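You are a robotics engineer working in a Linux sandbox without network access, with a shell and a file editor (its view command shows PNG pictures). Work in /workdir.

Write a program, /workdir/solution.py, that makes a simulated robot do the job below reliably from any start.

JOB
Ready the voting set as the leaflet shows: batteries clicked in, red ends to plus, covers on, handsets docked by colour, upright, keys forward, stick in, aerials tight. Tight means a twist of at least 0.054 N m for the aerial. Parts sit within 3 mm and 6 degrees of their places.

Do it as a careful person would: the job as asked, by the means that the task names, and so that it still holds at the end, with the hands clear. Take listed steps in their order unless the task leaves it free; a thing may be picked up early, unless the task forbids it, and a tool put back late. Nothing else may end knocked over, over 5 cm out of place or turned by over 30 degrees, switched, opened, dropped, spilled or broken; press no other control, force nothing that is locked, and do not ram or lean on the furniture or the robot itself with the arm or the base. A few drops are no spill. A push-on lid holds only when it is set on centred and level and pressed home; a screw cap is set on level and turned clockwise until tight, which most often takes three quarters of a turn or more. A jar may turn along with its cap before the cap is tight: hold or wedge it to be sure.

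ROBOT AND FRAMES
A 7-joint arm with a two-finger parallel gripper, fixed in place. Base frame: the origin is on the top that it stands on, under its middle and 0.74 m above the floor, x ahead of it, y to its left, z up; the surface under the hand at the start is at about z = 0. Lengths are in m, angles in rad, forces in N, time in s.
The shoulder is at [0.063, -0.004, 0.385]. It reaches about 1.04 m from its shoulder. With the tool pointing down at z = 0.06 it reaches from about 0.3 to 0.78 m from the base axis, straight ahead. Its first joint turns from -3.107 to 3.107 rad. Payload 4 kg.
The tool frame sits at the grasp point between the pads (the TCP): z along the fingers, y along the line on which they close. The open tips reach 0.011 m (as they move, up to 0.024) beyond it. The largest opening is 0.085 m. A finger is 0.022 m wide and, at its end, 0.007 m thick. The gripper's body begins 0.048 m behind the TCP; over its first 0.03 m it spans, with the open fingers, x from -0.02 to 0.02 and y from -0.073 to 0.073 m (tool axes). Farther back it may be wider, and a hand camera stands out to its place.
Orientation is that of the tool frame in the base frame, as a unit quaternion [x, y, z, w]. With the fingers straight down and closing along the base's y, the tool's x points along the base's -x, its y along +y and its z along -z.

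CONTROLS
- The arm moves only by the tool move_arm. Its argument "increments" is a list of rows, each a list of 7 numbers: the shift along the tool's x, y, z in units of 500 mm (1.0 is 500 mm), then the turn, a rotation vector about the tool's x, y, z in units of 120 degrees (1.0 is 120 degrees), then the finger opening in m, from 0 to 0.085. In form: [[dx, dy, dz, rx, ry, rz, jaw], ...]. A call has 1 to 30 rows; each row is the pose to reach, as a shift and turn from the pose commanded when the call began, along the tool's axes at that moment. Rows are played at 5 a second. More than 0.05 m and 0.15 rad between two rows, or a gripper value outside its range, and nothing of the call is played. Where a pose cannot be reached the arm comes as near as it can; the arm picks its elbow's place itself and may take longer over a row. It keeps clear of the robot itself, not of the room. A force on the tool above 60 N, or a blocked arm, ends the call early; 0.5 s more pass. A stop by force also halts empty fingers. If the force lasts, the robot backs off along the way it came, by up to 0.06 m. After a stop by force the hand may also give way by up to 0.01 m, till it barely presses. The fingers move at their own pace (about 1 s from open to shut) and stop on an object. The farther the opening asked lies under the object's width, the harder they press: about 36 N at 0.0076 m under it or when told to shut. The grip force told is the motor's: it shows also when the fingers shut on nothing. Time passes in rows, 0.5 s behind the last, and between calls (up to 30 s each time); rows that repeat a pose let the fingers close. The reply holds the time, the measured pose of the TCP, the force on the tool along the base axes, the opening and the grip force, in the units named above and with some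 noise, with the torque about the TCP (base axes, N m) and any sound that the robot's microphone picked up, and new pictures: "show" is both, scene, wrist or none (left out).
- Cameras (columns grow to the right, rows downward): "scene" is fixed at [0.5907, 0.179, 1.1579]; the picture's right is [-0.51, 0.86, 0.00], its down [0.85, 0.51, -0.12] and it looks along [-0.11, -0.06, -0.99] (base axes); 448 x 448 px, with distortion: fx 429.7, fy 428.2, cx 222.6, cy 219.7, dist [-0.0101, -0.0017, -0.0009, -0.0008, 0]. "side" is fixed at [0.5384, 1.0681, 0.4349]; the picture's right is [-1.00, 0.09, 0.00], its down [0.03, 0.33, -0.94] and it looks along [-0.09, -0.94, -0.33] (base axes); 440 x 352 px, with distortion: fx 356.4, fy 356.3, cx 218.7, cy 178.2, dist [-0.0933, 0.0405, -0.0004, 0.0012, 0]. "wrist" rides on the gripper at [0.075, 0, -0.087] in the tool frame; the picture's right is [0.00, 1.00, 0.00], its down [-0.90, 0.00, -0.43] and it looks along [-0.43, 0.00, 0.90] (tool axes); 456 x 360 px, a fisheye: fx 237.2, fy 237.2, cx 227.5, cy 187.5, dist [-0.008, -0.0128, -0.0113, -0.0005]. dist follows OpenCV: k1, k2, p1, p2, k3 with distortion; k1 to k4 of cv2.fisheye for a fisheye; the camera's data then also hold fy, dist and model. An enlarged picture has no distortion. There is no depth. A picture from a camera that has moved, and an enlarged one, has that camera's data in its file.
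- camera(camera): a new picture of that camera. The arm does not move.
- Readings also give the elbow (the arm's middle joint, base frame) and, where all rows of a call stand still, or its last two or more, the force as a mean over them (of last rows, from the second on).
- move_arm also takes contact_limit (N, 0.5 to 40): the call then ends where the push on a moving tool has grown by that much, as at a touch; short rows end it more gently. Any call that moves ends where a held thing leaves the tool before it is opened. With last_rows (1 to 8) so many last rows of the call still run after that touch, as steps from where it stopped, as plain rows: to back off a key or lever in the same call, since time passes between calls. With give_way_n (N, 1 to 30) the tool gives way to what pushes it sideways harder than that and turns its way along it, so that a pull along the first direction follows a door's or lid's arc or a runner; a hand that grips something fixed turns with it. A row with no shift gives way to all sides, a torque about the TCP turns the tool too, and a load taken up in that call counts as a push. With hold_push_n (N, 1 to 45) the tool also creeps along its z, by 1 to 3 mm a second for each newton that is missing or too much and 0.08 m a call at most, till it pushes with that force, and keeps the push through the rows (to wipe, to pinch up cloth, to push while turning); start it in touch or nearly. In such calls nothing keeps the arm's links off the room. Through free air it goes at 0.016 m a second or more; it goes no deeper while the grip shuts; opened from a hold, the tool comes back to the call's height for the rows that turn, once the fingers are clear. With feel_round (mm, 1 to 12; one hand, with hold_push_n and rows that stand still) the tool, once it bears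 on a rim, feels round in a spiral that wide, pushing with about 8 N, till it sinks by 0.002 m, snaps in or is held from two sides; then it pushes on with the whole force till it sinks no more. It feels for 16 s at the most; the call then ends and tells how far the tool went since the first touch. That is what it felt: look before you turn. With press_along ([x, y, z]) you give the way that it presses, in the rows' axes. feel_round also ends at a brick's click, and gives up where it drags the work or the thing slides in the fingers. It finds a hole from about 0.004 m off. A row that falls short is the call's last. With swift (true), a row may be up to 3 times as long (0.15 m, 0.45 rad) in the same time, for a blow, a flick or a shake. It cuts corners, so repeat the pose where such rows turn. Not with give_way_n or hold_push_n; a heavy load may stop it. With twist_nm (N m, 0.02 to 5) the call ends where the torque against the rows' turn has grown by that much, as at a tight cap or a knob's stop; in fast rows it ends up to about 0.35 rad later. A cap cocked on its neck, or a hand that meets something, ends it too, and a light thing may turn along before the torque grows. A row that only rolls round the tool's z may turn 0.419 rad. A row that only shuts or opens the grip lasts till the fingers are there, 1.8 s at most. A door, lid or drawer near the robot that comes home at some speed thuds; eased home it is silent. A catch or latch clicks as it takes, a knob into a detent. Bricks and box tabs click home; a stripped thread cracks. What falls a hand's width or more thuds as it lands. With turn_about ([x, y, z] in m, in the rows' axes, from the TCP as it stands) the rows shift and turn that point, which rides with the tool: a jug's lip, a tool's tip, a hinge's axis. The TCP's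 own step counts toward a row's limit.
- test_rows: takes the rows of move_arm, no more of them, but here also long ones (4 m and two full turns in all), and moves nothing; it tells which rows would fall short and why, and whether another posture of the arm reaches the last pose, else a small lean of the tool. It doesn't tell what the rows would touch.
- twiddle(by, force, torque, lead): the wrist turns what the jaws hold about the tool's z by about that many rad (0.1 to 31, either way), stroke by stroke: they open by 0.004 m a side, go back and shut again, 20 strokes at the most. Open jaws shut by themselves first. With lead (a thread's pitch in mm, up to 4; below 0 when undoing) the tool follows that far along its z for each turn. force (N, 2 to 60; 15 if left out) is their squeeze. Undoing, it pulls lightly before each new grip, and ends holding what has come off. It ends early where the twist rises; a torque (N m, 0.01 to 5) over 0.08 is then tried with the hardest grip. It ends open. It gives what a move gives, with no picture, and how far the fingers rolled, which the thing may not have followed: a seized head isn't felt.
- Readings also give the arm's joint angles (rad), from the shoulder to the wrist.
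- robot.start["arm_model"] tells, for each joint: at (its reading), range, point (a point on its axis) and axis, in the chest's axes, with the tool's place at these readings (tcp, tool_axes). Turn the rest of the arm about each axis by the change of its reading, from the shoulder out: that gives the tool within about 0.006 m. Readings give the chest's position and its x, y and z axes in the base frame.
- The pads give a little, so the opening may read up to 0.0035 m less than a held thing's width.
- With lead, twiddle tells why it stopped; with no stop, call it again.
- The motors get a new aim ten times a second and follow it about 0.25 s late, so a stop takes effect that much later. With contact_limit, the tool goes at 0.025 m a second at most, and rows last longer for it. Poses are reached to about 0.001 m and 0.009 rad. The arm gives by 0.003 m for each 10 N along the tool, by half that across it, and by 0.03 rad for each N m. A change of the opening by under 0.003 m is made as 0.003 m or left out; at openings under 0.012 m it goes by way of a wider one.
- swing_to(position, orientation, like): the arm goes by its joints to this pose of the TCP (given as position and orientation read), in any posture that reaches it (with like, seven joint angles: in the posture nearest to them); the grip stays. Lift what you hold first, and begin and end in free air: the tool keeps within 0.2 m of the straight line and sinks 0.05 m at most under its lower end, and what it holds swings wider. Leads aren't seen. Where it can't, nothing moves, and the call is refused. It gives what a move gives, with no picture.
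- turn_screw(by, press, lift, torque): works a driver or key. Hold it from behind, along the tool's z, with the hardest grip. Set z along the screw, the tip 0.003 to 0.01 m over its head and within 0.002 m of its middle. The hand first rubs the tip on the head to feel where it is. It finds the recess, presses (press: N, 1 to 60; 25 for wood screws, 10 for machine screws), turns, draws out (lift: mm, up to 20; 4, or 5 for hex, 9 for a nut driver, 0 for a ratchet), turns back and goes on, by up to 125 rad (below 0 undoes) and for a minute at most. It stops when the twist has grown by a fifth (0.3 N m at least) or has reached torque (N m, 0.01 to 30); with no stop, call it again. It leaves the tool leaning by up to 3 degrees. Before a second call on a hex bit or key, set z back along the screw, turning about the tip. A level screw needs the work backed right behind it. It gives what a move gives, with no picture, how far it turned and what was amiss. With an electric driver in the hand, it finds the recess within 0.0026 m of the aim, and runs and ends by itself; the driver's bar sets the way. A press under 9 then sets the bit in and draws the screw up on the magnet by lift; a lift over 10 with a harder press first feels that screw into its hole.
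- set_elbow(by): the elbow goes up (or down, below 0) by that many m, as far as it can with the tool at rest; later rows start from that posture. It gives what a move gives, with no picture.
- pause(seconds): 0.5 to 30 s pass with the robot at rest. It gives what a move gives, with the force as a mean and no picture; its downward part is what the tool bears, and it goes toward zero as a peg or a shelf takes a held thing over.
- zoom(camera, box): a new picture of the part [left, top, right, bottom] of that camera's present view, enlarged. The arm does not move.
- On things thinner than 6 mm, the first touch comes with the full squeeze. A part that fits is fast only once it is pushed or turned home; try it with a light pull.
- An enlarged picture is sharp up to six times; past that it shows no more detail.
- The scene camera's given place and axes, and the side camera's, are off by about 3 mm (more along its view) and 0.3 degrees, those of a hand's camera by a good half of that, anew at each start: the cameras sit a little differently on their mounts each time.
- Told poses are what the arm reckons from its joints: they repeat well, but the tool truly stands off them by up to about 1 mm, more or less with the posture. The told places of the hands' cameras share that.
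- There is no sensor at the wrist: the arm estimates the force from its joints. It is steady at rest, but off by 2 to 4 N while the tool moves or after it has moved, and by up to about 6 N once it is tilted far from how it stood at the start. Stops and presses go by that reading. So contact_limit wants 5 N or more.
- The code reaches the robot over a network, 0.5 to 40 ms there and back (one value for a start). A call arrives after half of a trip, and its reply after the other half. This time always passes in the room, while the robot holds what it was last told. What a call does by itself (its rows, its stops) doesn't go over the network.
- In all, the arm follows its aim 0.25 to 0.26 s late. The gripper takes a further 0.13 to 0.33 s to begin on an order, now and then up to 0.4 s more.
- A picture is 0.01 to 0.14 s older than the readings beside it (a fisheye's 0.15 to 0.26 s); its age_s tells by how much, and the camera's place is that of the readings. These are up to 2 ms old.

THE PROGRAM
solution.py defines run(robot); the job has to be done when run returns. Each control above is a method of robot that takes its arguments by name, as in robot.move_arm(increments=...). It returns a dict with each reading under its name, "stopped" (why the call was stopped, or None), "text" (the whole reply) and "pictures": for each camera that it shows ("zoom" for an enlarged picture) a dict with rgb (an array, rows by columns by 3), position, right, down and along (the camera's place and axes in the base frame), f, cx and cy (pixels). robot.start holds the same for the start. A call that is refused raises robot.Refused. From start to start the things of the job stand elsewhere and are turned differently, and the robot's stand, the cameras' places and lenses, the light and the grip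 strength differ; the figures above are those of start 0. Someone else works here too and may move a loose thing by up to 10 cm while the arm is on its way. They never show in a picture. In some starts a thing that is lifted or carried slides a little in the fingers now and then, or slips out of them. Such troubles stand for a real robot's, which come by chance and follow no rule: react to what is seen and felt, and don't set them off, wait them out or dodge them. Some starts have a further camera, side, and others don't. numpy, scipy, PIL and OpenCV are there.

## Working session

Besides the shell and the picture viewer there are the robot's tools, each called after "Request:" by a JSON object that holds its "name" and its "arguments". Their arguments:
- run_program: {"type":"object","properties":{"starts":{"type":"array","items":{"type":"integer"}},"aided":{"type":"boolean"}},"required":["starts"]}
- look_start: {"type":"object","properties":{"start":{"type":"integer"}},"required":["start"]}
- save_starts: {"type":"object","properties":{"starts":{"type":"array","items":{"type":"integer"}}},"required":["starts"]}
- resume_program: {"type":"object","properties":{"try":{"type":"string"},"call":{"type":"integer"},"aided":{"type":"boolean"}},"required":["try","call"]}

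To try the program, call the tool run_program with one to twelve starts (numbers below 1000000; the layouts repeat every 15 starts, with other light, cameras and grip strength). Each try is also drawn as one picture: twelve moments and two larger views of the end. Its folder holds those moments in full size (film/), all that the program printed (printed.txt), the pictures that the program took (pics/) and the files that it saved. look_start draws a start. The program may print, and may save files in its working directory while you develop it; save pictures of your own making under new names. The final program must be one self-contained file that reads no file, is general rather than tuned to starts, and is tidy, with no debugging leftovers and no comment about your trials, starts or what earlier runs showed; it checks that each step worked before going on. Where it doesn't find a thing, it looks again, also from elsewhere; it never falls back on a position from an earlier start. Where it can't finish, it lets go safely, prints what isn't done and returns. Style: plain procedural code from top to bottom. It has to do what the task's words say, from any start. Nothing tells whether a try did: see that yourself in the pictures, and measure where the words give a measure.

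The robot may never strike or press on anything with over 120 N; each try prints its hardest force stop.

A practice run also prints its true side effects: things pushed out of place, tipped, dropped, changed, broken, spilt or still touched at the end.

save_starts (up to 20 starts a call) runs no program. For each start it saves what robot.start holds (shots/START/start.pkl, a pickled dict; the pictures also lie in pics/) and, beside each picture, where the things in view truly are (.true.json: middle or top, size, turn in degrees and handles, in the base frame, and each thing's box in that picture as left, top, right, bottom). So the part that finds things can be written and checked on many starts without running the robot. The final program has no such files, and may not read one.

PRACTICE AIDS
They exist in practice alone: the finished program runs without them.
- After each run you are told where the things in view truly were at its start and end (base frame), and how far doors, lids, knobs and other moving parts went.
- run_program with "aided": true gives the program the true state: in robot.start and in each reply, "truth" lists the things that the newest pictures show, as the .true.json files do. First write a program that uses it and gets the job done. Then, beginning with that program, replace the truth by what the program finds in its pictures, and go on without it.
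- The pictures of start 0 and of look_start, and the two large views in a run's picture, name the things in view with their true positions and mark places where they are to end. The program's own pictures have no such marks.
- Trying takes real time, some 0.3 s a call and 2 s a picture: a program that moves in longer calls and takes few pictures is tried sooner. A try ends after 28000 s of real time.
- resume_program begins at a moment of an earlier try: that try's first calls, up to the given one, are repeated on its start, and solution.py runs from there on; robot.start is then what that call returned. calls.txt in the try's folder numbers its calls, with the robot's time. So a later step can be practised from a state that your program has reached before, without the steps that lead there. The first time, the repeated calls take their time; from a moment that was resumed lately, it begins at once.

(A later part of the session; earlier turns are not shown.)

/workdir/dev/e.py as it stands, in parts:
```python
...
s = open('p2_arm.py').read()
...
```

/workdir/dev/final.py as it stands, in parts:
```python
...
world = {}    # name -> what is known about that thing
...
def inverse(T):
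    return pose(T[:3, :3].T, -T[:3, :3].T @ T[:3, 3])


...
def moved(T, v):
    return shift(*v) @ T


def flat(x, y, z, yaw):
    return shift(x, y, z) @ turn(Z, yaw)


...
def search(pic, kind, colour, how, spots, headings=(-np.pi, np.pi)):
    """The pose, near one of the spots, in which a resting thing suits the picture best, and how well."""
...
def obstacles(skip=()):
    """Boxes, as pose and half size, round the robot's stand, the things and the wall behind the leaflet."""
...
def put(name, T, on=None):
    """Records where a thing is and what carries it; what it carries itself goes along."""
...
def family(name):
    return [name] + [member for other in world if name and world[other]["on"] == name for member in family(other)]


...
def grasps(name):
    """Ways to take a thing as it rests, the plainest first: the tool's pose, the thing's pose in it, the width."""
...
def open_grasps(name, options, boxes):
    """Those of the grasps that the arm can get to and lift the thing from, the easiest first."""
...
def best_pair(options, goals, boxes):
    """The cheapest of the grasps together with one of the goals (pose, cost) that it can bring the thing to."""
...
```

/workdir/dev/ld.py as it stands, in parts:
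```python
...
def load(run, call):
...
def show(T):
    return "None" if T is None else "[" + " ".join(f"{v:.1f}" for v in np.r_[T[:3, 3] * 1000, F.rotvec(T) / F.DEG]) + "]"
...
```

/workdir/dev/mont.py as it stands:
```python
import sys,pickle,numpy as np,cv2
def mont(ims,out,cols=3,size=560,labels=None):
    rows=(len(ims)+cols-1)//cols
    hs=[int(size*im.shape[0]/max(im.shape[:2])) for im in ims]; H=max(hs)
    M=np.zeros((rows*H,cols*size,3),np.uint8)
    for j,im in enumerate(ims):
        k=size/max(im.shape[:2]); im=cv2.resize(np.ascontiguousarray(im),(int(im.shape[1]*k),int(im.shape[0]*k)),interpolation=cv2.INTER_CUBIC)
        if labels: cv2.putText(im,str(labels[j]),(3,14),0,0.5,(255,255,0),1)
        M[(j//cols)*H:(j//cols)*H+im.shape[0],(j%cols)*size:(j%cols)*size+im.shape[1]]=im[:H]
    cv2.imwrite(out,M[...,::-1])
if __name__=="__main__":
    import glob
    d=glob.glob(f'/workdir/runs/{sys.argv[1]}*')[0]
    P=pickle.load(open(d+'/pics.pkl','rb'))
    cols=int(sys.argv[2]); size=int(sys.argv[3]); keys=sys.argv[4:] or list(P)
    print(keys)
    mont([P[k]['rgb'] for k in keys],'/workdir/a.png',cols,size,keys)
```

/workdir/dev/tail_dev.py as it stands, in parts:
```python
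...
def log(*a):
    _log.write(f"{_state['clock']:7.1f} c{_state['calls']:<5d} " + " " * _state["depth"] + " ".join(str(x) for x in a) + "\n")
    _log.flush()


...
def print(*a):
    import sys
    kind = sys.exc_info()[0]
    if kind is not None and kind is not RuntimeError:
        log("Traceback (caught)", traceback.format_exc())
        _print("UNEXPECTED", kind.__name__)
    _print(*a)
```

View /workdir/dev/a.png

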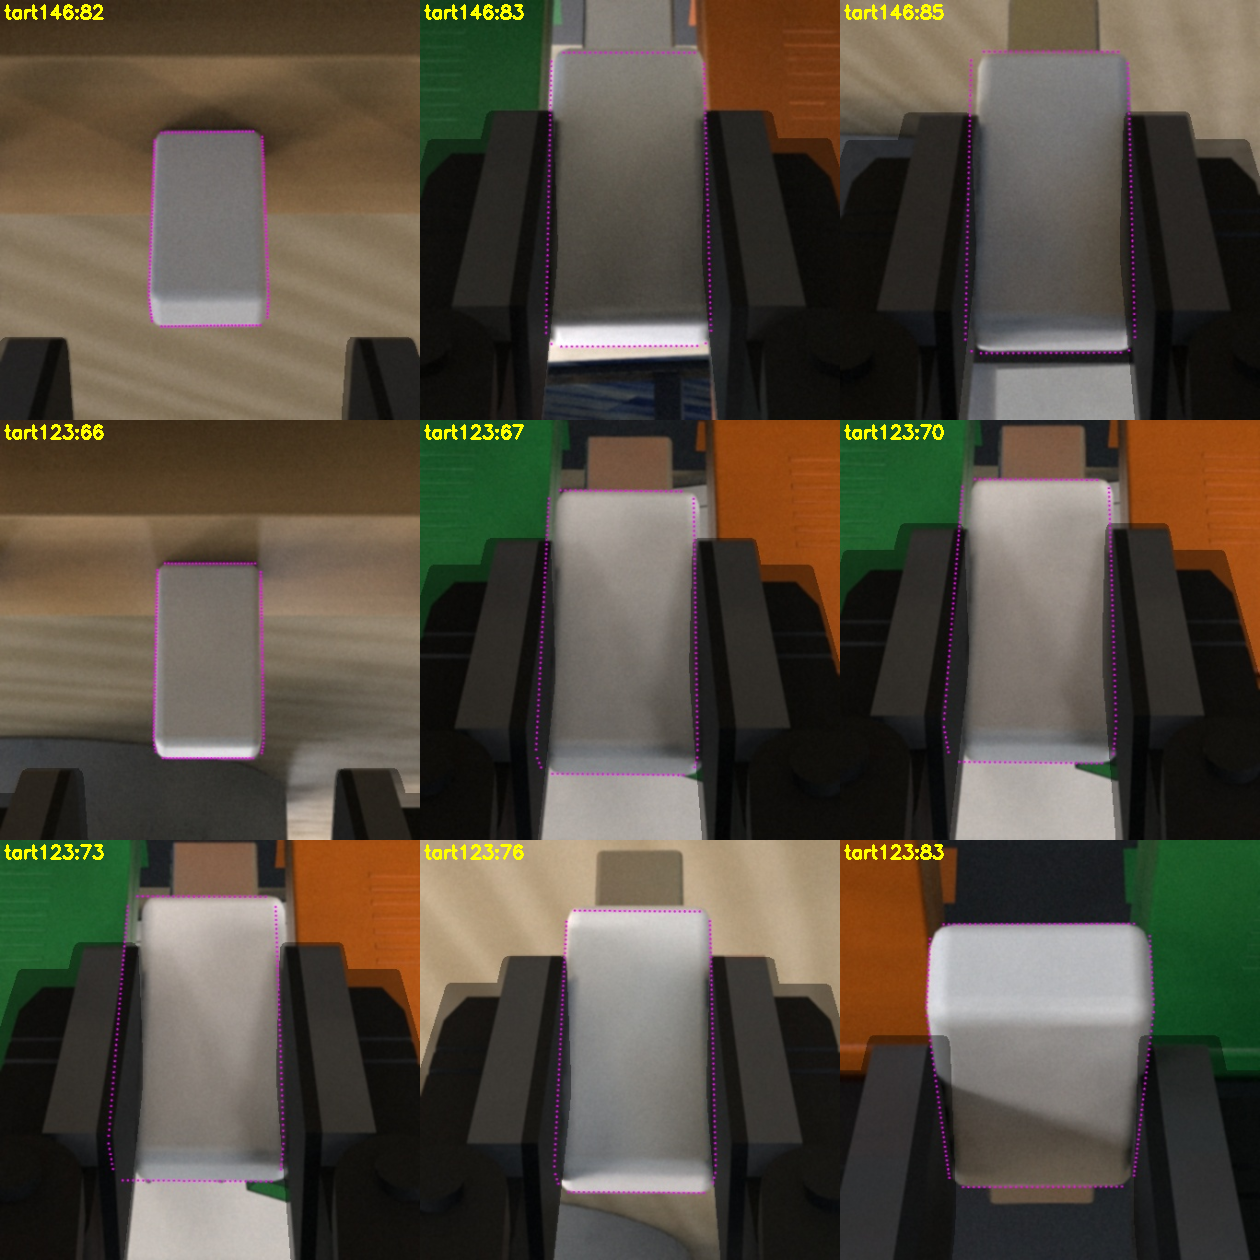

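```bash
cd /workdir/dev; cat > t_sp.py <<'E'
import glob,re
for p in sorted(glob.glob('/workdir/runs/04[2-9]*/log.txt')+glob.glob('/workdir/runs/05*/log.txt')):
    L=open(p).read().split('\n'); out=[]; on=False
    for i,l in enumerate(L):
        if 'take stick' in l: on=True
        if 'take aerial' in l: on=False
        if not on: continue
        m=re.search(r'-> \{pitch=(\S+) offset=(\S+)',l)
        if m: out.append('| p%d'%round(float(m[1])*57.3))
        m=re.search(r'regard f(\d+) stick d \[(.*?)\] share (\S+)',l)
        if m:
            d=list(map(float,m[2].split())); out.append('f%d(%.0f %.0f r%.0f s%s)'%(int(m[1]),d[1],d[2],d[3],m[3][1:]))
        if 'set_down' in l: out.append('DOWN')
        if 'feel_in' in l: out.append('in')
        if '-> False' in l: out.append('NO')
        if 'trouble' in l: out.append('T:'+l.split('trouble the')[-1][6:26])
    print(p.split('/')[-2].replace('start',''),' '.join(out))
E
python3 t_sp.py
```

```text
042_32 | p-30 f67(1 0 r1 s.80) in
042_33 | p-30 f67(-3 2 r5 s.66) in
042_36 | p-30 f140(2 -2 r-3 s.78) in
042_38 | p30 f65(0 0 r1 s.85) in
042_39 | p-30 f63(2 0 r-5 s.81) in
042_43 | p-30 f82(1 -3 r-2 s.73) in
043_45 | p-30 T: slipped out of the  | p57 f96(-1 -1 r0 s.50) in
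043_46 | p-30 f135(-2 2 r8 s.85) in NO T: slipped out of the  T: lies where the hand T: lies where the hand T: lies where the hand T: lies where the hand T: lies where the hand T: lies where the hand T: lies where the hand T: lies where the hand T: lies where the hand T: lies where the hand T: lies where the hand
043_47 | p-30 T: slipped out of the  | p-45 f102(-0 -3 r2 s.91) in
043_48 | p-30 f82(-5 1 r4 s.71) in
043_49 
043_52 | p-45 DOWN f91(2 -0 r-0 s.86) | p0 f93(-0 -1 r-1 s.85) in
043_55 | p30 f85(-0 0 r-1 s.88) in
043_57 | p-30 T: slipped out of the  T: lies where the hand T: lies where the hand T: lies where the hand T: lies where the hand T: lies where the hand T: lies where the hand T: lies where the hand T: lies where the hand T: lies where the hand T: lies where the hand T: lies where the hand
044_11 | p-30 T: slipped out of the  T: does not show clear | p57 DOWN T: slipped out of the  | p-45 DOWN f98(1 0 r0 s.69) | p0 f100(-0 0 r-1 s.91) in
044_14 | p0 f112(-2 -3 r3 s.82) in
044_19 | p15 DOWN f85(-0 0 r-0 s.91) | p0 T: slipped out of the  | p30 T: slipped out of the  | p-30 f95(0 -2 r1 s.88) in
044_35 | p15 DOWN f80(-1 -6 r-0 s.79) | p0 f82(2 -1 r-6 s.68) in
044_46 | p-30 T: slipped out of the  | p0 DOWN T: slipped out of the  | p-15 DOWN f100(4 0 r14 s.79) | p-45 DOWN f102(2 0 r0 s.87) | p0 f104(-1 -1 r-2 s.92) in
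044_49 | p15 DOWN f79(0 0 r0 s.69) | p0 T: slipped out of the  | p-45 T: slipped out of the  | p30 f89(7 -2 r5 s.44) in
044_50 | p15 DOWN f81(-0 0 r-0 s.87) | p0 f83(2 -3 r-3 s.78) in
044_57 | p-30 T: slipped out of the  | p0 DOWN T: slipped out of the  | p-30 DOWN f88(-0 4 r0 s.53) T: did not come to res | p0 f93(-4 -9 r6 s.75) in NO f96(2 0 r2 s.76) in T: did not click in | p0 DOWN f102(-1 0 r-9 s.75) T: did not come to res T: does not show clear T: does not show clear | p0 f115(2 -9 r-6 s.75) in T: did not click in | p0 DOWN f121(3 -4 r-17 s.81) T: did not come to res | p-15 DOWN f125(-4 -8 r-12 s.73) T: did not come to res T: does not show clear T: does not show clear
045_57 | p0 DOWN f5(0 1 r0 s.68) | p-45 DOWN f7(1 0 r-8 s.74) T: did not come to res | p0 DOWN f12(-2 1 r-2 s.88) | p-45 DOWN f14(-1 -1 r-0 s.71) T: does not show clear T: was not between the | p0 DOWN f23(0 -1 r-0 s.87) | p-45 DOWN f25(2 -1 r1 s.75) T: does not show clear T:no clear way for the | p0 DOWN f32(0 -0 r0 s.86) | p-45 DOWN f34(-1 -0 r-5 s.62) | p0 f36(-0 -0 r-1 s.91) in
046_100 | p-30 f69(-1 0 r-0 s.87) in
046_101 | p0 f63(0 -0 r1 s.88) in
046_102 
046_103 | p-30 f69(1 -0 r0 s.61) in
046_104 | p-30 f65(-2 -1 r6 s.95) T: cannot be brought t DOWN f67(-0 -0 r-2 s.66) T: does not show clear | p-30 DOWN f74(1 -0 r1 s.81) T: did not come to res | p0 f79(-0 -0 r-0 s.87) in
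046_105 | p-30 f72(-0 -1 r-0 s.88) in
046_106 | p-30 f70(-4 -2 r0 s.86) in NO f73(-5 -2 r3 s.84) in NO f76(-1 -1 r-0 s.57) in
046_107 | p-30 f63(-2 1 r-0 s.64) in NO f66(-0 -1 r-5 s.75) in NO f69(-1 -0 r-1 s.66) in
046_108 | p-30 f71(-3 2 r4 s.71) in
046_109 | p15 DOWN f81(-0 -0 r-0 s.85) | p0 f83(-0 0 r-1 s.89) in
046_110 | p15 DOWN f57(-0 -1 r0 s.86) | p0 f59(-1 2 r-2 s.59) in
046_111 | p-15 DOWN f67(-0 -0 r-0 s.76) | p0 f69(2 1 r3 s.86) in
047_102 
047_105 
047_106 
047_107 
047_13 
047_46 
048_102 | p0 f66(0 -0 r1 s.88) in
048_112 | p-30 f75(-2 0 r1 s.64) in
048_113 | p0 f66(-0 -0 r-1 s.88) in
048_114 | p-30 f63(-0 -1 r0 s.87) in
048_115 | p0 f65(0 -0 r1 s.94) in
048_116 | p0 DOWN f71(0 2 r0 s.87) T: slipped out of the  | p-15 DOWN f76(0 -1 r1 s.83) | p-45 DOWN f78(2 -1 r1 s.75) T: did not come to res | p0 f83(0 -0 r-0 s.48) in
048_117 | p-30 f61(1 -0 r3 s.68) in NO f64(2 -0 r1 s.83) in
048_118 | p-15 DOWN T: slipped out of the  | p0 DOWN f76(1 -1 r0 s.87) | p-45 DOWN f78(1 -0 r-0 s.59) T: slipped out of the  | p0 f84(-0 0 r-1 s.87) in
048_119 | p-30 f62(1 -1 r0 s.93) in
048_120 | p-30 f74(-2 -1 r11 s.65) in
048_121 | p-30 f64(-2 -1 r4 s.58) in
048_122 | p-30 f77(2 1 r1 s.74) in
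049_123 | p-30 f67(3 -0 r-6 s.58) in NO f70(-1 0 r6 s.57) in NO f73(-2 1 r7 s.56) in NO T: does not go in DOWN f76(4 -2 r-6 s.88) T: does not show clear | p-30 f83(1 -2 r0 s.90) in
049_124 | p15 DOWN f65(-0 0 r0 s.76) | p0 f67(-0 0 r-1 s.87) in
049_125 | p15 DOWN f58(0 -1 r0 s.86) | p0 f60(-1 -4 r15 s.48) in
049_126 | p-30 f67(0 0 r-0 s.69) in
049_127 | p-30 DOWN f66(3 -1 r-6 s.76) | p0 f68(0 -0 r-1 s.86) in
049_128 | p30 f59(-2 2 r-3 s.77) in
049_129 
049_130 | p-30 f64(1 -2 r0 s.95) in
049_131 | p0 DOWN f63(-0 1 r0 s.74) | p0 f65(0 -0 r1 s.82) in
049_132 | p-30 f67(-1 -0 r4 s.91) in
049_133 | p-30 f73(-1 1 r5 s.73) in NO f76(-4 -1 r1 s.72) in
049_134 | p-30 f61(-1 -0 r-0 s.88) in
050_135 | p-45 T: cannot be brought t DOWN f63(-0 -0 r-1 s.59) | p0 f67(0 -0 r1 s.95) in
050_136 | p-45 f67(-7 2 r3 s.57) in
050_137 | p-30 f73(1 -0 r0 s.84) in
050_138 | p-45 f66(-10 -9 r-1 s.54) in NO f69(4 -1 r9 s.49) in
050_139 | p15 DOWN f61(-1 -1 r0 s.86) | p0 f63(-0 0 r-2 s.86) in NO f66(0 0 r1 s.91) in
050_140 | p15 DOWN f61(-0 1 r0 s.91) | p0 f63(0 0 r-7 s.50) in
050_141 | p-30 f62(-2 -0 r-0 s.75) in
050_142 | p-30 f66(0 -0 r1 s.91) in
050_143 | p30 f62(-0 0 r-1 s.78) in
050_144 | p-30 f63(-0 -0 r-2 s.76) in NO f66(5 2 r-11 s.87) in NO f69(-1 -0 r13 s.73) in
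050_145 | p-30 f58(1 -0 r0 s.90) in
050_146 | p-30 f83(-2 -1 r15 s.70) T: cannot be brought t DOWN f85(1 0 r0 s.78) T: does not show clear | p-30 DOWN f92(0 -1 r1 s.82) | p0 f94(-0 -0 r-1 s.86) in
```

```bash
cd /workdir/dev; sed -n 1,382p p6_looking.py
```

```text
# ---------------------------------------------------------------- finding things

SURE = {"leaflet": 0.45, "dock": 0.7, "handset": 0.68, "cover": 0.72, "battery": 0.55, "rack": 0.45, "holder": 0.42,
        "stick": 0.55, "aerial": 0.55}
WIDE_REACHES = (7, 4, 2.5, 2)
CLOSE_REACHES = (20, 12) + WIDE_REACHES


def layers_of(pic, name):
    layers = [(pic, shape_of(name), PAINT.get(world[name]["kind"], world[name]["colour"]))]
    return layers + [(pic, DOCK_MARKS, "bright"), (pic, DOCK_SLOTS, "dark")] if name == "dock" else layers


def robot_shape(q):
    """The outline of the arm in a posture, and of its stand."""
    (tool,), (points,), _ = forward(q[None])
    shape = [(points[[1, 3]], 0.06), (points[[3, 5]], 0.06), (np.array([points[5], apply(tool, -0.1 * Z)]), 0.052)]
    shape += placed(fingers(bot["width"]) + [box(30, 105, -50, 50, -185, -80), box(-70, -30, -20, 20, -130, -80)], tool)
    return shape + [(apply(T, grid((-1, 1), (-1, 1), (-1, 1)) * half), 0.0) for T, half in STAND[:3]]


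def scene_picture(raw):
    pic = prepared(raw)
    pic["pose"] = moved(pic["pose"], bot["scene error"])
    hide(pic, robot_shape(bot["joints"]), 2)
    return pic


def hand_picture(raw):
    pic = prepared(raw, bot["gain"], bot["mount error"])
    if raw.get("model") == "fisheye":
        rows, columns = np.indices(pic["seen"].shape)
        pic["seen"] *= np.hypot(columns - pic["cx"], rows - pic["cy"]) < 0.97 * pic["f"]
    hide(pic, placed(fingers(bot["width"]), bot["tool"]), 4)
    return pic


def wide_view():
    rest()
    return hand_picture(bot["robot"].camera(camera="wrist")["pictures"]["wrist"])


def close_up(points):
    """An enlarged picture of these points from the hand's camera."""
    rest()
    view = dict(bot["robot"].start["pictures"]["wrist"], pose=bot["tool"] @ CAMERA_MOUNT)
    uv = project(view, points)
    middle, half = (uv.min(0) + uv.max(0)) / 2, np.clip(np.ptp(uv, axis=0).max() / 2 + 14, 30, 150)
    size = np.array(view["rgb"].shape[1::-1])
    middle = np.clip(middle, half, size - half)
    frame = [int(v) for v in (*(middle - half), *(middle + half))]
    return hand_picture(bot["robot"].zoom(camera="wrist", box=frame)["pictures"]["zoom"])


def from_above(pics):
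    """Joins pictures taken from one point into an evenly lit view of the table from straight above."""
    eye, pitch = pics[0]["pose"][:3, 3], 0.0015
    xs, ys = np.meshgrid(np.arange(-0.3, 1.1, pitch), np.arange(0.8, -0.8, -pitch))
    ground = np.dstack([xs, ys, np.zeros_like(xs)])
    total, cover, seen = 0, 0, 0
    for pic in pics:
        uv = project(pic, ground)
        total = total + sample(pic["rgb"].astype(np.float32), uv)
        cover = cover + sample(np.ones_like(pic["seen"]), uv)
        seen = seen + sample(pic["seen"], uv)
    rgb = total / np.maximum(cover, 0.01)[..., None]
    view = dict(position=eye, right=X, down=-Y, along=-Z, f=eye[2] / pitch, rgb=rgb,
                cx=(eye[0] + 0.3) / pitch, cy=(0.8 - eye[1]) / pitch)
    gain = white_balance(rgb * (seen > 0.99)[..., None])
    wood = presence(prepared(view, gain), "table") * (seen > 0.99)
    light, weight = (cv2.GaussianBlur(cv2.resize(m, None, fx=0.1, fy=0.1, interpolation=cv2.INTER_AREA), (0, 0), 3)
                     for m in (rgb * np.float32(gain) * wood[..., None], wood))
    light = cv2.resize((light + 0.01 * WOOD) / (weight[..., None] + 0.01), rgb.shape[1::-1])
    pic = prepared(view, gain * WOOD / light)
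    pic["seen"] = (seen > 0.99).astype(np.float32)
    pic["table"] = np.zeros_like(pic["seen"])
    wood = cv2.morphologyEx((wood > 0.5).astype(np.uint8), cv2.MORPH_OPEN, disc(4))
    count, labels, stats, _ = cv2.connectedComponentsWithStats(wood)
    if count > 1:
        large = 1 + np.flatnonzero(stats[1:, 4] > 0.1 * stats[1:, 4].max())
        cv2.fillConvexPoly(pic["table"], cv2.convexHull(cv2.findNonZero(np.isin(labels, large).astype(np.uint8))), 1)
    return pic


def spots_on(pic, mask, step):
    """Points of the table's plane, a step apart, that a mask of the picture covers."""
    spots = grid(np.arange(-0.25, 1.05, step), np.arange(-0.75, 0.75, step), (0,))
    return spots[sample(mask, project(pic, spots)) > 0.5]


def spots_round(T, floor, radius, step):
    span = np.arange(-radius, radius + 1e-6, step)
    return grid(span + T[0, 3], span + T[1, 3], (floor,))


def shade(pic, name):
    """A copy of the picture without what stands in front of a thing or could be taken for it."""
    pic, thing = dict(pic), world[name]
    eye, spread = pic["pose"][:3, 3], np.linspace(-1, 1, 5)
    targets = apply(thing["pose"], grid(spread, spread, (-1, 1)) * HALF[thing["kind"]])
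    rays = (eye + np.linspace(0.2, 0.96, 30)[:, None, None] * (targets - eye)).reshape(1, -1, 3)
    for other, near in world.items():
        if other in (name, thing["on"], "leaflet") or near["pose"] is None or near["on"] in names("handset"):
            continue
        if (other == bot["holds"] or near["on"] == name or near["colour"] == thing["colour"] and other != "dock"
                or distance(rays, 0.002, [(near["pose"], HALF[near["kind"]])])[0] < 0):
            hide(pic, body_of(other), 3)
    return pic


def find_leaflet(pic, spots):
    """The leaflet's pose: roughly from its print, for several ranges of heading, then from the sheet's edges."""
    best, most = None, 1.1
    for heading in np.arange(-180, 180, 45) * DEG:
        rough, score = search(pic, "leaflet", "print", LEVEL, spots, (heading, heading + 45 * DEG))
        for x, y, yaw in grid(range(-4, 5, 2), (0, 1.5, 3), (-5, 0, 5)) if score > SURE["leaflet"] else ():
            start = rough @ flat(0.01 * x, 0.01 * y, 0, yaw * DEG)
            T, share = fit(layers_of(pic, "leaflet"), start, (0.02, 0.02, 0, 0, 0, 0.1), reaches=(16, 10, 6, 3))
            if share + score > most:
                best, most = T, share + score
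    return best


def find(pic, name, spots, reaches=(4, 2.5, 2), leniency=1.0):
    """Where, among the spots, the picture shows a thing resting as it last did; None if nowhere."""
    thing = world[name]
    kind = thing["kind"]
    if kind == "leaflet":
        return find_leaflet(pic, spots)
    T, score = search(pic, kind, thing["colour"], attitude(thing["last"]), spots)
    if score < SURE[kind] * leniency:
        return None
    T = fit(layers_of(pic, name)[:1], T, (0.005, 0.005, 0, 0, 0, 0.1), reaches=reaches)[0]
    twin = pose(turn(Z, np.pi)[:3, :3] @ T[:3, :3], T[:3, 3])
    if thing["last"] is None:
        return max(T, twin, key=lambda D: stripes(pic, D).max(1).sum()) if kind == "dock" else T
    return T if kind == "battery" else min(T, twin, key=lambda option: gap(option, thing["last"])[1])


def stripes(pic, dock):
    """How much of each colour (rows) shows on the stripe before each slot (columns)."""
    points = np.array([apply(dock, grid(np.arange(-18, 19, 6) + x, (-46, -42), (22,)) * MM) for x in SLOTS])
    return np.array([level_of(pic, presence(pic, colour), points)[0] for colour in COLOURS])


def first_sight(pic, name, T):
    """Notes what a thing that is seen for the first time tells: the colours of the slots, the holder's load."""
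    world[name]["pose"] = T
    if name == "dock":
        levels = stripes(pic, T)
        order = max(itertools.permutations(range(3)), key=lambda order: levels[range(3), order].sum())
        bot["slots"] = {colour: SLOTS[k] * MM for colour, k in zip(COLOURS, order)}
    if name == "holder":
        for kind, seats in POCKETS.items():
            for load, seat in zip(names(kind), seats):
                put(load, T @ seat, "holder")


def spot(whole, wanted):
    """Looks for the wanted things in a view from above, first where they were; returns those that it does not show."""
    pic, missing = dict(whole), list(wanted)

    def settle_on(name, T):
        put(name, T)
        missing.remove(name)
        for member in family(name):
            hide(pic, body_of(member))

    for name, thing in world.items():
        if thing["pose"] is not None and not any(name in family(other) for other in wanted):
            hide(pic, body_of(name))
    for name in wanted:
        thing, last, step = world[name], world[name]["last"], search_step(world[name]["kind"])
        if last is not None and not thing["unsure"] and not thing["odd"]:
            T = find(pic, name, spots_round(last, 0, step, step), leniency=0.6)
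            if T is not None:
                settle_on(name, last if gap(T, last)[0] < 0.006 and gap(T, last)[1] < 0.15 else T)
    for name in missing:
        forget(name)
    for name in list(missing):
        thing = world[name]
        if thing["last"] is None or thing["kind"] not in RESTS:
            T = find(pic, name, spots_on(pic, pic["table"], search_step(thing["kind"])))
            if T is not None and thing["last"] is None:
                first_sight(pic, name, T)
        else:
            T = find_fallen(whole, name)
        if T is not None:
            settle_on(name, T)
    return missing


def park(points):
    """Lifts the arm to where it hides the fewest of these points from the scene camera."""
    view = prepared(bot["robot"].start["pictures"]["scene"])
    uv = project(view, points)
    goals = [flat(0.06, 0, 0, a) @ hand_down((0.32, 0, 0.45), 0) for a in np.arange(-120, 61, 15) * DEG]
    q, cost = postures(goals)
    cost += [np.mean(sample(draw(view, robot_shape(posture)), uv)) * 100 for posture in q]
    k = np.argmin(cost + 1.5 * np.abs(q[:, 0] - bot["joints"][0]))
    travel(goals[k], q[k])
    rest()


def scene_view():
    rows, columns = bot["robot"].start["pictures"]["scene"]["rgb"].shape[:2]
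    tiles = [[x, y, x + columns // 2 + 4, y + rows // 2 + 4] for x in (0, columns // 2 - 4) for y in (0, rows // 2 - 4)]
    replies = [bot["robot"].zoom(camera="scene", box=tile) for tile in tiles]
    return from_above([scene_picture(reply["pictures"]["zoom"]) for reply in replies])


def scan():
    """Looks for all that stands on its own: with the scene camera and the arm aside, then from the hand."""
    wanted = [name for name, thing in world.items() if thing["on"] is None and name != bot["holds"]
              and (thing["last"] is not None or thing["kind"] not in ("stick", "aerial"))
              and (name != "leaflet" or thing["pose"] is None)]
    unseen = bot["table"]
    for _ in range(2):
        park(unseen)
        pic = scene_view()
        inner = spots_on(pic, cv2.erode(pic["table"], disc(50)), 0.02)
        bot["table"] = np.unique(np.vstack([bot["table"], inner]), axis=0)
        unseen = np.vstack([bot["table"][:1], spots_on(pic, pic["table"] * (1 - pic["seen"]), 0.02)])
        wanted = spot(pic, wanted)
        if not wanted:
            break
    last = next((world[name]["last"] for name in wanted if world[name]["last"] is not None), bot["tool"])
    views = [flat(0.06, 0, 0, a) @ hand_down((r, 0, 0.26), 0, pitch)
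             for a in np.arange(-100, 101, 40) * DEG for r, pitch in ((0.34, 0), (0.66, 25 * DEG))]
    views = [hand_down((*last[:2, 3], 0.24), a * 120 * DEG) for a in range(3)] + views
    for view in sorted(views, key=lambda T: gap(T, last)[0]) if wanted else ():
        (q,), (cost,) = passable([[view, view]], hand_balls(0.085) + [0, 0, 0, 0.03], obstacles())
        if wanted and cost < np.inf and np.linalg.norm(bot["table"][:, :2] - view[:2, 3], axis=1).min() < 0.1:
            travel(view, q)
            wanted = spot(from_above([wide_view()]), wanted)


def survey():
    """Finds the things and examines those that have fallen; looks again for any that is not where it seemed."""
    for _ in range(3):
        scan()
        doubtful = [name for name, thing in world.items() if thing["unsure"] and thing["pose"] is not None]
        for name in doubtful:
            examine(name)
        if all(world[name]["pose"] is not None for name in doubtful):
            return


def look_around():
    """Checks that the things near the hand are where they were, and follows any that has been moved."""
    wide = wide_view()
    for name, thing in world.items():
        if thing["pose"] is None or thing["on"] or thing["odd"] or name in (bot["holds"], "leaflet"):
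            continue
        T, kind = thing["pose"], thing["kind"]
        if distance(bot["tool"][None, None, :3, 3], 0, [(T, HALF[kind])])[0] > 0.2:
            continue
        pic, floor, how, step = shade(wide, name), extent(name)[0], attitude(T), search_step(kind)
        top = grid(np.linspace(-0.8, 0.8, 5), (-0.6, 0, 0.6), (0.5,)) * (np.abs(how[:3, :3]) @ HALF[kind])
        bare, seen = level_of(pic, presence(pic, "table"), apply(T @ inverse(how), top))
        if seen < 0.25:
            continue
        near, share = fit(layers_of(pic, name)[:1], T, (0.003, 0.003, 0, 0, 0, 0.03), reaches=WIDE_REACHES)
        if share > 0.65 and bare < 0.5 or kind in ("rack", "holder"):
            if share > 0.65 and seen > 0.95:
                put(name, near)
            continue
        found = find(pic, name, spots_round(T, floor, 3 * step, step), WIDE_REACHES)
        if found is None and bare > 0.5:
            found = find(pic, name, spots_round(T, 0, 0.12, step), WIDE_REACHES)
            if found is None:
                lost(name, "is no longer where it was")
        if found is not None and (bare > 0.5 or fit(layers_of(pic, name)[:1], found, [0] * 6, reaches=(2,))[1] > share):
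            put(name, found)


def top_mark(pic, name, T):
    """How clearly a handset in this pose shows the marks of its top: keys, cover seams, red ends or plus signs."""
    def levels(colour, xs, ys, z):
        points = np.array([apply(T, grid((x,), ys, (z,)) * MM) for x in xs])
        found, seen = level_of(pic, likeness(pic, colour), points)
        return found if seen.min() > 0.3 else found * np.nan

    filled = [world[other]["seat"][1, 3] / MM for other in family(name) if world[other]["kind"] == "battery"]
    squareness = facing(pic, T)
    if -0.5 < squareness < 0.7:
        return np.nan
    if squareness < 0:
        return sum(levels("dark", xs, (-19, 19), -11.5).max() for xs in ((-30, -29), (54, 55)))
    if model_of(name) == "handset":
        return sum(levels("dark", x + np.arange(-1, 1.1, 0.2), range(-20, 21, 2), 11.5).max() for x in (-30.2, 36.2))
    if filled:
        return levels("red", (21, 23), [y + side for y in filled for side in (-2, 0, 2)], 6.5).max()
    if squareness < 0.83:
        return np.nan
    xs = np.arange(11.3, 17.4, 0.4)
    arms = [(0, (-11.4, -6.4, 6.4, 11.4)), (-2.6, (-8.9, 8.9)), (2.6, (-8.9, 8.9))]
    return np.min([levels("pale", xs + x, ys, -6.5) for x, ys in arms], 0).max()


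def close_reaches(pic, T):
    return np.geomspace(np.clip(0.003 * pic["f"] / gap(pic["pose"], T)[0], 12, 35), 2, 7)


def on_bay(pic, name, T):
    """A handset's pose refined on the dark floor and the print of its empty cells, where they show."""
    eye, pic = apply(inverse(T), pic["pose"][:3, 3]) / MM, dict(pic)
    batteries = [other for other in family(name) if world[other]["kind"] == "battery"]
    if model_of(name) != "open handset" or len(batteries) == 2 or eye[2] < 0.6 * np.linalg.norm(eye):
        return T
    for other in batteries:
        hide(pic, placed(SHAPES["battery"], T @ world[other]["seat"]), 6)
    rim = eye[:2] + (np.array([(-23, -17), (29, 17)]) - eye[:2]) * (eye[2] + 6.5) / (eye[2] - 4)
    (x0, y0), (x1, y1) = np.clip(rim, (-22, -16), (28, 16))
    layers = [(pic, [box(x0, x1, y0, y1, -6.5, -6.5)], "dark"), (pic, CELL_PRINT, "bright")]
    fitted, share = fit(layers, T, (0.002, 0.0005, 0, 0, 0, 0.005), T, close_reaches(pic, T))
    return fitted if share > 0.5 else T


def on_stud(pic, T, near):
    """The dock's pose T, or its last one, shifted onto the stud near a point; T itself if no stud shows there."""
    dock = world["dock"]["pose"] if T is None else T
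    for stud, pin in zip(STUDS, STUD_PINS):
        if np.linalg.norm((apply(dock, stud) - near)[:2]) < 0.02:
            slack = (0.003, 0.003, 0, 0, 0, 0)
            fitted, share = fit([(pic, [pin], "brass")], dock, slack, reaches=close_reaches(pic, dock))
            return fitted if share > 0.4 else T
    return T


def right_way_round(pic, name, T):
    """A handset's pose, turned end for end if its marks say so."""
    thing, twin = world[name], T @ turn(Z, np.pi)
    lead = top_mark(pic, name, T) - top_mark(pic, name, twin)
    needed = 0.3 if thing["top known"] else 0.15 if model_of(name) == "open handset" else 0.05
    thing["top known"] |= abs(lead) > needed
    return fit(layers_of(pic, name), twin, (0.002, 0.002, 0.0003, 0, 0, 0.02))[0] if lead < -needed else T


def best_fit(pic, name, slack, steps=(0, -4, 4)):
    """The best of the fits to a picture, begun so many mm beside a thing's pose; None if none is good."""
    best, needed = None, 0.35
    for v in sorted(grid(steps, steps, (0,)) * MM, key=np.linalg.norm):
        start = moved(world[name]["pose"], v)
        T, share = fit(layers_of(pic, name), start, slack, reaches=close_reaches(pic, start))
        if share > needed:
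            best, needed = T, share + 0.06
        needed = max(needed, 0.55)
        if needed > 0.9:
            break
    return best


def locate(name, near=None):
    """Measures a resting thing, or the part of it near a point, in an enlarged picture."""
    thing = world[name]
    if thing["pose"] is None:
        trouble(f"the {name} has not been found")
    if thing["on"] is None and not thing["odd"]:
        put(name, moved(thing["pose"], -extent(name)[0] * Z))
    T, half = thing["pose"], HALF[thing["kind"]]
    points = apply(T, grid((-1, 1), (-1, 1), (-1, 1)) * (half + 0.003))
    if near is not None:
        points = apply(T, np.clip(apply(inverse(T), near) + grid((-0.07, 0.07), (-0.07, 0.07), (0,)), -half, half))
    pic = shade(close_up(points), name)
    if name == "stick" and thing["on"] is None:
        thing["pose"] = plug_end([pic], T, 0, 0.45)
    lean = 0.02 * (thing["kind"] == "aerial" and stands(name))
    T = best_fit(pic, name, (0.004, 0.004, 0.0006, lean, lean, 0.05))
    if name == "dock":
        T = on_stud(pic, T, near)
    if T is None:
        lost(name, "does not show clearly")
    if thing["kind"] == "handset":
        T = on_bay(pic, name, right_way_round(pic, name, T))
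    if thing["kind"] == "cover" and abs(facing(pic, T)) > 0.55:
        T = outside_out(pic, T)
    put(name, T, thing["on"])
```

```bash
cd /workdir/dev; cat mk_layouts.py | head -30; grep -n "POCKETS\|\"stick\"" p1_geometry.py p3_vision.py | head -20; ls /workdir/shots | head -30; cat /workdir/shots/0/*true.json 2>/dev/null | head -c 1500; ls /workdir/shots/0 /workdir/shots/0/pics
```

```text
exec(open('t13.py').read().split('if __name__')[0])
L={}
for lay in range(15):
    cands=[s for s in [int(os.path.basename(p)) for p in glob.glob('../shots/*')] if s%15==lay]
    s=lay
    st=pickle.load(open(f'../shots/{s}/start.pkl','rb')); read_arm_model(st); pic=overview([st['pictures']['scene']])
    tool=pose(Rotation.from_quat(st["orientation"]).as_matrix(), st["position"])
    hide(pic,arm_shape(np.array(st['joint angles']),tool,0.085))
    TR=truth(s); W={}
    G=grid(np.arange(-0.2,1.05,0.02),np.arange(-0.75,0.75,0.02),(0,))
    tab=cv2.erode(np.maximum(pic['table'],0),disc(50)); W['table']=G[sample(tab,project(pic,G)[None])[0]>0.5]
    tp=lambda t,z=None: flat(*t['centre'][:2],t['centre'][2] if z is None else z,t['yaw']*DEG)
    nb=na=0
    for t in TR:
        n=t['name']
        if n=='battery': nb+=1; W[f'battery {nb}']=tp(t,0.0071)
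        elif n=='aerial': na+=1; W[f'aerial {na}']=tp(t,0.0495)
        elif 'stick' in n: W['stick']=tp(t); W['holder']=tp(t,0.011)
        elif 'dock' in n: W['dock']=tp(t,0.022)
        elif 'cover' in n: W[n.split()[0]+' cover']=tp(t,0.0055)
        elif 'handset' in n: W[n.split()[0]+' handset']=tp(t,0.0115)
    for kind,colour in [('leaflet','print'),('rack','tan')]:
        if kind=='rack':
            for n,T in W.items():
                if n!='table': hide(pic,placed(SHAPES[[k for k in SHAPES if k in n][0]],T))
        step=search_step(kind); spots=grid(np.arange(-0.2,1.05,step),np.arange(-0.75,0.75,step),(0,))
        T,sc=search(pic,kind,colour,LEVEL,spots)
        T,sh=fit(pic,[(SHAPES[kind],PAINT[kind])],T,[0.02,0.02,0,0,0,0.1],reaches=(4,2.5,2) if kind!='leaflet' else (16,10,6,3))
        W[kind]=T
    print(lay,len(W)-1,nb,na,[k for k in ('dock','stick','green handset','blue handset') if k not in W], 'dock in leaflet',np.round((inverse(W['leaflet'])@W['dock'])[:2,3],3), 'base',np.round(inverse(W['leaflet'])[:2,3],2))
p1_geometry.py:160:    "battery": (50, 14.2, 14.2), "cover": (66, 50, 11), "handset": (124, 50, 23), "stick": (19, 9.5, 46),
p1_geometry.py:170:    "stick": [box(-9.45, 9.45, -4.75, 4.75, -11.7, 23, 1.0)],
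p1_geometry.py:177:PAINT = {"battery": "battery", "stick": "white", "aerial": "dark", "dock": "dark", "holder": "tan", "rack": "tan",
p1_geometry.py:184:         "stick": [LEVEL] + FACES[2:4], "aerial": [LEVEL] + FACES[4:]}
p1_geometry.py:192:POCKETS = {"stick": [shift(0, 0, 0.024)], "aerial": [shift(x, 0, 0.0385) for x in (-0.05, 0.05)]}
p3_vision.py:230:    elif kind in ("stick", "aerial") and z > y and z > x:
0
1
10
1004
11
12
13
14
15
16
17
19
2
20
2005
3
30
35
4
5
50
6
7
8
9
/workdir/shots/0:
pics
start.pkl

/workdir/shots/0/pics:
000_scene.json
000_scene.png
000_scene.true.json
000_side.json
000_side.png
000_side.true.json
000_wrist.json
000_wrist.png
000_wrist.true.json
```

```bash
cd /workdir/dev; cat > t_sp2.py <<'E'
import glob,re,json,numpy as np
def truth(lay):
    for f in glob.glob(f'../shots/{lay}/pics/*.true.json'):
        d=json.load(open(f)); d=d if isinstance(d,list) else d.get('things',d)
        for t in d:
            if 'stick' in t['name']: return np.array(t['centre'])*1000,t['yaw']
from scipy.spatial.transform import Rotation as R
for p in sorted(glob.glob('/workdir/runs/04[689]*/log.txt')+glob.glob('/workdir/runs/05*/log.txt')):
    L=open(p).read().split('\n'); out=[]; lay=int(p.split('start')[1].split('/')[0])%15
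    A={l.split()[1]:l for l in open(p.replace('log.txt','all.txt'))}
    c,yaw=truth(lay)
    for i,l in enumerate(L):
        if 'line_up' in l and out: break
        m=re.search(r'c(\d+) +locate f(\d+) stick d \[(.*?)\] share (\S+) at \[(.*?)\]',l)
        if m:
            at=np.array(list(map(float,m[5].split())))
            k=int(m[1])
            while f'c{k}' not in A: k-=1
            tool=np.array(list(map(float,A[f'c{k}'].split('[')[1].split(']')[0].split())))
            Rm=R.from_rotvec(np.radians(tool[3:])).as_matrix()
            eye=tool[:3]+Rm@[75,0,-87]; s=c-eye; s/=np.linalg.norm(s); h=s*[1,1,0]; h/=np.linalg.norm(h)
            e=at[:3]-c
            out.append('f%d %2.0fdeg along %4.1f across %4.1f z %4.1f s%s |'%(int(m[2]),np.degrees(np.arccos(-s[2])),e@h,e@np.cross([0,0,1],h),e[2],m[4][1:]))
    if out: print(p.split('/')[-2].replace('start',''),'L%d'%lay,' '.join(out))
print(truth(0))
E
python3 t_sp2.py
```

```text
046_100 L10 f67 23deg along  0.5 across  0.3 z  0.1 s.77 | f68 51deg along -0.9 across  0.0 z  0.9 s.79 |
046_101 L11 f62 24deg along  1.1 across  0.6 z -0.1 s.76 |
046_103 L13 f68 39deg along -1.7 across  0.9 z  0.2 s.91 |
046_104 L14 f63 26deg along -0.7 across  0.2 z -0.6 s.78 | f64 53deg along -1.3 across -0.4 z  0.2 s.88 |
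046_105 L0 f71 39deg along -0.4 across -0.1 z -0.1 s.87 |
046_106 L1 f68 24deg along  0.7 across  0.5 z  0.1 s.77 | f69 68deg along -3.9 across  0.6 z  0.6 s.63 |
046_107 L2 f61 24deg along  0.9 across -0.6 z -0.2 s.78 | f62 68deg along -4.2 across  0.4 z  1.1 s.37 |
046_108 L3 f70 37deg along -0.3 across -0.1 z  0.6 s.81 |
046_109 L4 f80 10deg along  0.0 across  0.3 z -0.2 s.61 |
046_110 L5 f56  9deg along  0.8 across  0.3 z -0.2 s.64 |
046_111 L6 f65 39deg along -0.7 across -0.0 z  0.2 s.94 | f66 39deg along -0.7 across  0.5 z  0.2 s.55 |
048_102 L12 f65 24deg along -0.0 across  0.9 z -0.4 s.77 |
048_112 L7 f74 39deg along -0.7 across -0.1 z -0.4 s.82 |
048_113 L8 f65 24deg along  0.4 across -0.5 z  0.0 s.77 |
048_114 L9 f61 23deg along  0.6 across  0.6 z -0.3 s.78 | f62 53deg along -0.6 across  0.8 z  0.3 s.66 |
048_115 L10 f64 25deg along  0.4 across -0.5 z -0.6 s.77 |
048_116 L11 f69 25deg along -0.6 across  0.9 z -0.5 s.77 | f70 24deg along  0.7 across  1.3 z -0.7 s.58 |
048_117 L12 f59 24deg along  0.5 across  0.9 z -0.3 s.76 | f60 68deg along -3.5 across  0.7 z  0.8 s.50 |
048_118 L13 f70 39deg along -0.9 across -0.2 z  0.2 s.76 | f71 39deg along -1.6 across  0.0 z  0.2 s.60 |
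048_119 L14 f60 25deg along -0.0 across  0.6 z -0.4 s.78 | f61 53deg along -2.4 across -0.1 z  0.6 s.66 |
048_120 L0 f73 39deg along  0.2 across -0.6 z  0.0 s.93 |
048_121 L1 f62 24deg along  0.6 across  0.8 z -0.2 s.76 | f63 53deg along -1.3 across  1.0 z  0.5 s.85 |
048_122 L2 f75 25deg along  0.1 across -0.1 z -0.1 s.78 | f76 53deg along -0.5 across  0.6 z  0.3 s.70 |
049_123 L3 f65 24deg along -0.8 across -0.9 z -0.3 s.76 | f66 68deg along -4.6 across -0.9 z  0.0 s.67 |
049_124 L4 f64  9deg along -0.2 across -0.6 z  0.2 s.64 |
049_125 L5 f57  9deg along  0.7 across -1.5 z -0.4 s.63 |
049_126 L6 f66 38deg along -0.3 across -0.7 z  0.2 s.82 |
049_127 L7 f64 39deg along -0.0 across  0.5 z  0.4 s.96 | f65 67deg along -3.4 across  0.3 z  1.0 s.67 |
049_128 L8 f57 23deg along -0.4 across  0.0 z -0.4 s.76 | f58  5deg along -1.1 across -0.7 z -0.4 s.66 |
049_130 L10 f62 24deg along  0.3 across  0.4 z -0.2 s.76 | f63 51deg along -1.4 across  0.4 z  0.6 s.90 |
049_131 L11 f61 25deg along -0.4 across  0.0 z -0.5 s.77 | f62 24deg along -0.1 across  0.1 z -0.6 s.57 |
049_132 L12 f65 24deg along -0.2 across  0.3 z -0.4 s.76 | f66 53deg along -0.9 across  0.7 z -0.4 s.60 |
049_133 L13 f72 38deg along -1.6 across  0.4 z  0.2 s.91 |
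049_134 L14 f59 23deg along  0.9 across -0.3 z -0.5 s.78 | f60 53deg along  0.1 across -0.1 z  0.4 s.74 |
050_135 L0 f61 39deg along  0.4 across  0.1 z  0.3 s.81 | f62 66deg along -2.1 across  0.1 z  0.4 s.86 |
050_136 L1 f65 25deg along  0.2 across -0.3 z -0.4 s.77 | f66 68deg along -1.9 across -0.3 z -0.2 s.74 |
050_137 L2 f71 25deg along  1.0 across -0.0 z -0.4 s.76 | f72 53deg along -2.6 across -0.2 z  0.9 s.57 |
050_138 L3 f64 25deg along  0.2 across  0.2 z -0.2 s.76 | f65 68deg along -3.9 across  0.1 z  0.2 s.91 |
050_139 L4 f60  9deg along -0.4 across -1.3 z -0.3 s.65 |
050_140 L5 f60  9deg along  1.4 across  0.1 z -0.2 s.61 |
050_141 L6 f61 38deg along  0.1 across  0.8 z  0.1 s.97 |
050_142 L7 f65 39deg along -1.4 across  0.4 z -0.1 s.97 |
050_143 L8 f60 23deg along -0.8 across -0.6 z  0.1 s.77 | f61  5deg along -0.2 across -0.7 z  0.3 s.66 |
050_144 L9 f61 24deg along -0.5 across -0.4 z  0.0 s.76 | f62 53deg along -3.2 across -0.1 z  1.2 s.55 |
050_145 L10 f56 24deg along  0.1 across  0.3 z -0.5 s.78 | f57 51deg along -1.3 across  0.4 z  0.3 s.72 |
050_146 L11 f81 23deg along -0.2 across  0.7 z -0.4 s.76 | f82 53deg along -1.5 across  0.8 z  0.0 s.81 |
(array([ 201., -201.,   35.]), -127.0)
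```

```bash
cd /workdir/dev; cat > t_sp3.py <<'E'
from ld import *
import re
def goals():
    return [(F.world["dock"]["pose"] @ F.flat(0.04, 0.04, 0.0415, a), 0) for a in (0, np.pi)]
def plan():
    name='stick'
    options = F.open_grasps(name, [g for g in F.grasps(name) if 0.015 < g["width"] < 0.02], F.obstacles(F.family(name)))
    p = F.best_pair(options, goals(), F.obstacles(F.family(name)))
    return 'None' if p is None else 'p%d z%.0f o%.0f c%.2f' % (round(p['pitch']/F.DEG), p['tool'][2,3]*1000, p['opening']*1000, p['total'])
for p in sorted(glob.glob('/workdir/runs/049*/log.txt')+glob.glob('/workdir/runs/05*/log.txt')):
    run=p.split('/')[-2]
    m=re.search(r'c(\d+) +locate f(\d+) stick d \[(.*?)\] share (\S+) at \[(.*?)\]',open(p).read())
    if not m: continue
    k=int(m[1]); load(run,k-3); before=F.world['stick']['pose']; a=plan()
    at=np.array(list(map(float,m[5].split()))); T=F.flat(*at[:3]/1000, at[5]*F.DEG)
    load(run,k+1)
    S=F.world['stick']['pose']; H=F.world['holder']['pose']; b=plan()
    seat=F.inverse(H)@S
    F.put('holder', F.moved(H,(S-H)[:3,3]*[1,1,0])); F.put('stick',S,'holder'); c=plan()
    print(run[-3:], 'before',a,'| now',b,'| holder moved',c,'| seat',show(seat))
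E
python3 t_sp3.py
```

```text
123 before p0 z60 o27 c1.53 | now p-45 z55 o35 c2.30 | holder moved p0 z60 o27 c1.53 | seat [-4.1 0.5 23.7 -0.0 -0.0 0.2]
124 before None | now None | holder moved None | seat [2.9 -0.5 24.2 -0.0 -0.0 -0.8]
125 before None | now None | holder moved None | seat [1.5 -1.5 23.6 -0.0 0.0 -0.0]
126 before p-15 z60 o27 c1.72 | now p-30 z58 o35 c1.83 | holder moved p-15 z60 o27 c1.69 | seat [2.5 3.3 24.2 0.0 0.0 0.2]
127 before p-15 z60 o27 c1.75 | now None | holder moved p-15 z60 o27 c1.80 | seat [-4.8 0.8 24.4 -0.0 -0.0 -0.3]
128 before p0 z60 o27 c0.97 | now p30 z57 o35 c2.81 | holder moved p0 z60 o27 c1.02 | seat [3.7 2.7 23.6 -0.0 0.0 0.0]
130 before p0 z60 o27 c0.95 | now p-30 z65 o27 c3.01 | holder moved p0 z60 o27 c0.96 | seat [-4.4 -0.2 23.8 0.0 0.0 0.4]
131 before p0 z60 o27 c1.02 | now None | holder moved p0 z60 o27 c1.00 | seat [4.9 -2.7 23.5 -0.0 0.0 0.0]
132 before p0 z60 o27 c1.18 | now p-30 z58 o35 c1.89 | holder moved p0 z60 o27 c1.25 | seat [1.5 1.9 23.6 -0.0 -0.0 -0.3]
133 before p-15 z60 o27 c1.75 | now p-30 z58 o35 c1.89 | holder moved p-15 z60 o27 c1.73 | seat [1.6 -2.2 24.2 -0.0 0.0 -0.1]
134 before p0 z60 o27 c1.05 | now p-30 z57 o35 c1.85 | holder moved p0 z60 o27 c1.13 | seat [-1.5 -2.7 23.5 0.0 0.0 -0.7]
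135 before p-15 z60 o27 c1.73 | now p-45 z63 o35 c2.61 | holder moved p-15 z60 o27 c1.77 | seat [4.9 -0.9 24.3 0.0 0.0 0.1]
136 before p0 z60 o27 c1.13 | now p-45 z55 o35 c2.11 | holder moved p0 z60 o27 c1.15 | seat [-1.9 0.9 23.6 -0.0 -0.0 0.1]
137 before p0 z60 o27 c1.05 | now p-30 z58 o35 c2.01 | holder moved p0 z60 o27 c1.05 | seat [-1.9 -2.6 23.6 -0.0 0.0 0.5]
138 before p0 z60 o27 c1.53 | now p-45 z55 o35 c2.29 | holder moved p0 z60 o27 c1.55 | seat [-2.6 1.0 23.8 -0.0 0.0 -0.9]
139 before None | now None | holder moved None | seat [2.3 -1.1 23.7 -0.0 0.0 -2.0]
140 before None | now None | holder moved None | seat [1.3 -0.4 23.8 0.0 0.0 1.2]
141 before p-15 z60 o27 c1.72 | now p-30 z58 o35 c1.93 | holder moved p-15 z60 o27 c1.69 | seat [-5.1 -3.5 24.1 -0.0 0.0 -0.1]
142 before p-15 z60 o27 c1.75 | now p-30 z58 o27 c3.42 | holder moved p-15 z59 o27 c1.76 | seat [-4.2 0.0 23.9 -0.0 0.0 -0.1]
143 before p0 z60 o27 c0.97 | now p30 z58 o35 c2.55 | holder moved p0 z60 o27 c1.21 | seat [3.5 3.1 24.1 0.0 -0.0 -0.3]
144 before p0 z60 o27 c0.95 | now p-30 z58 o27 c2.44 | holder moved p0 z60 o27 c0.95 | seat [4.2 0.2 24.0 0.0 0.0 -0.1]
145 before p0 z60 o27 c0.96 | now p-30 z64 o27 c2.96 | holder moved p0 z60 o27 c0.95 | seat [-3.5 -0.2 23.5 0.0 -0.0 0.0]
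146 before p0 z60 o27 c1.03 | now p-30 z58 o35 c1.95 | holder moved p0 z60 o27 c1.10 | seat [4.3 2.7 23.6 -0.0 0.0 0.4]
```

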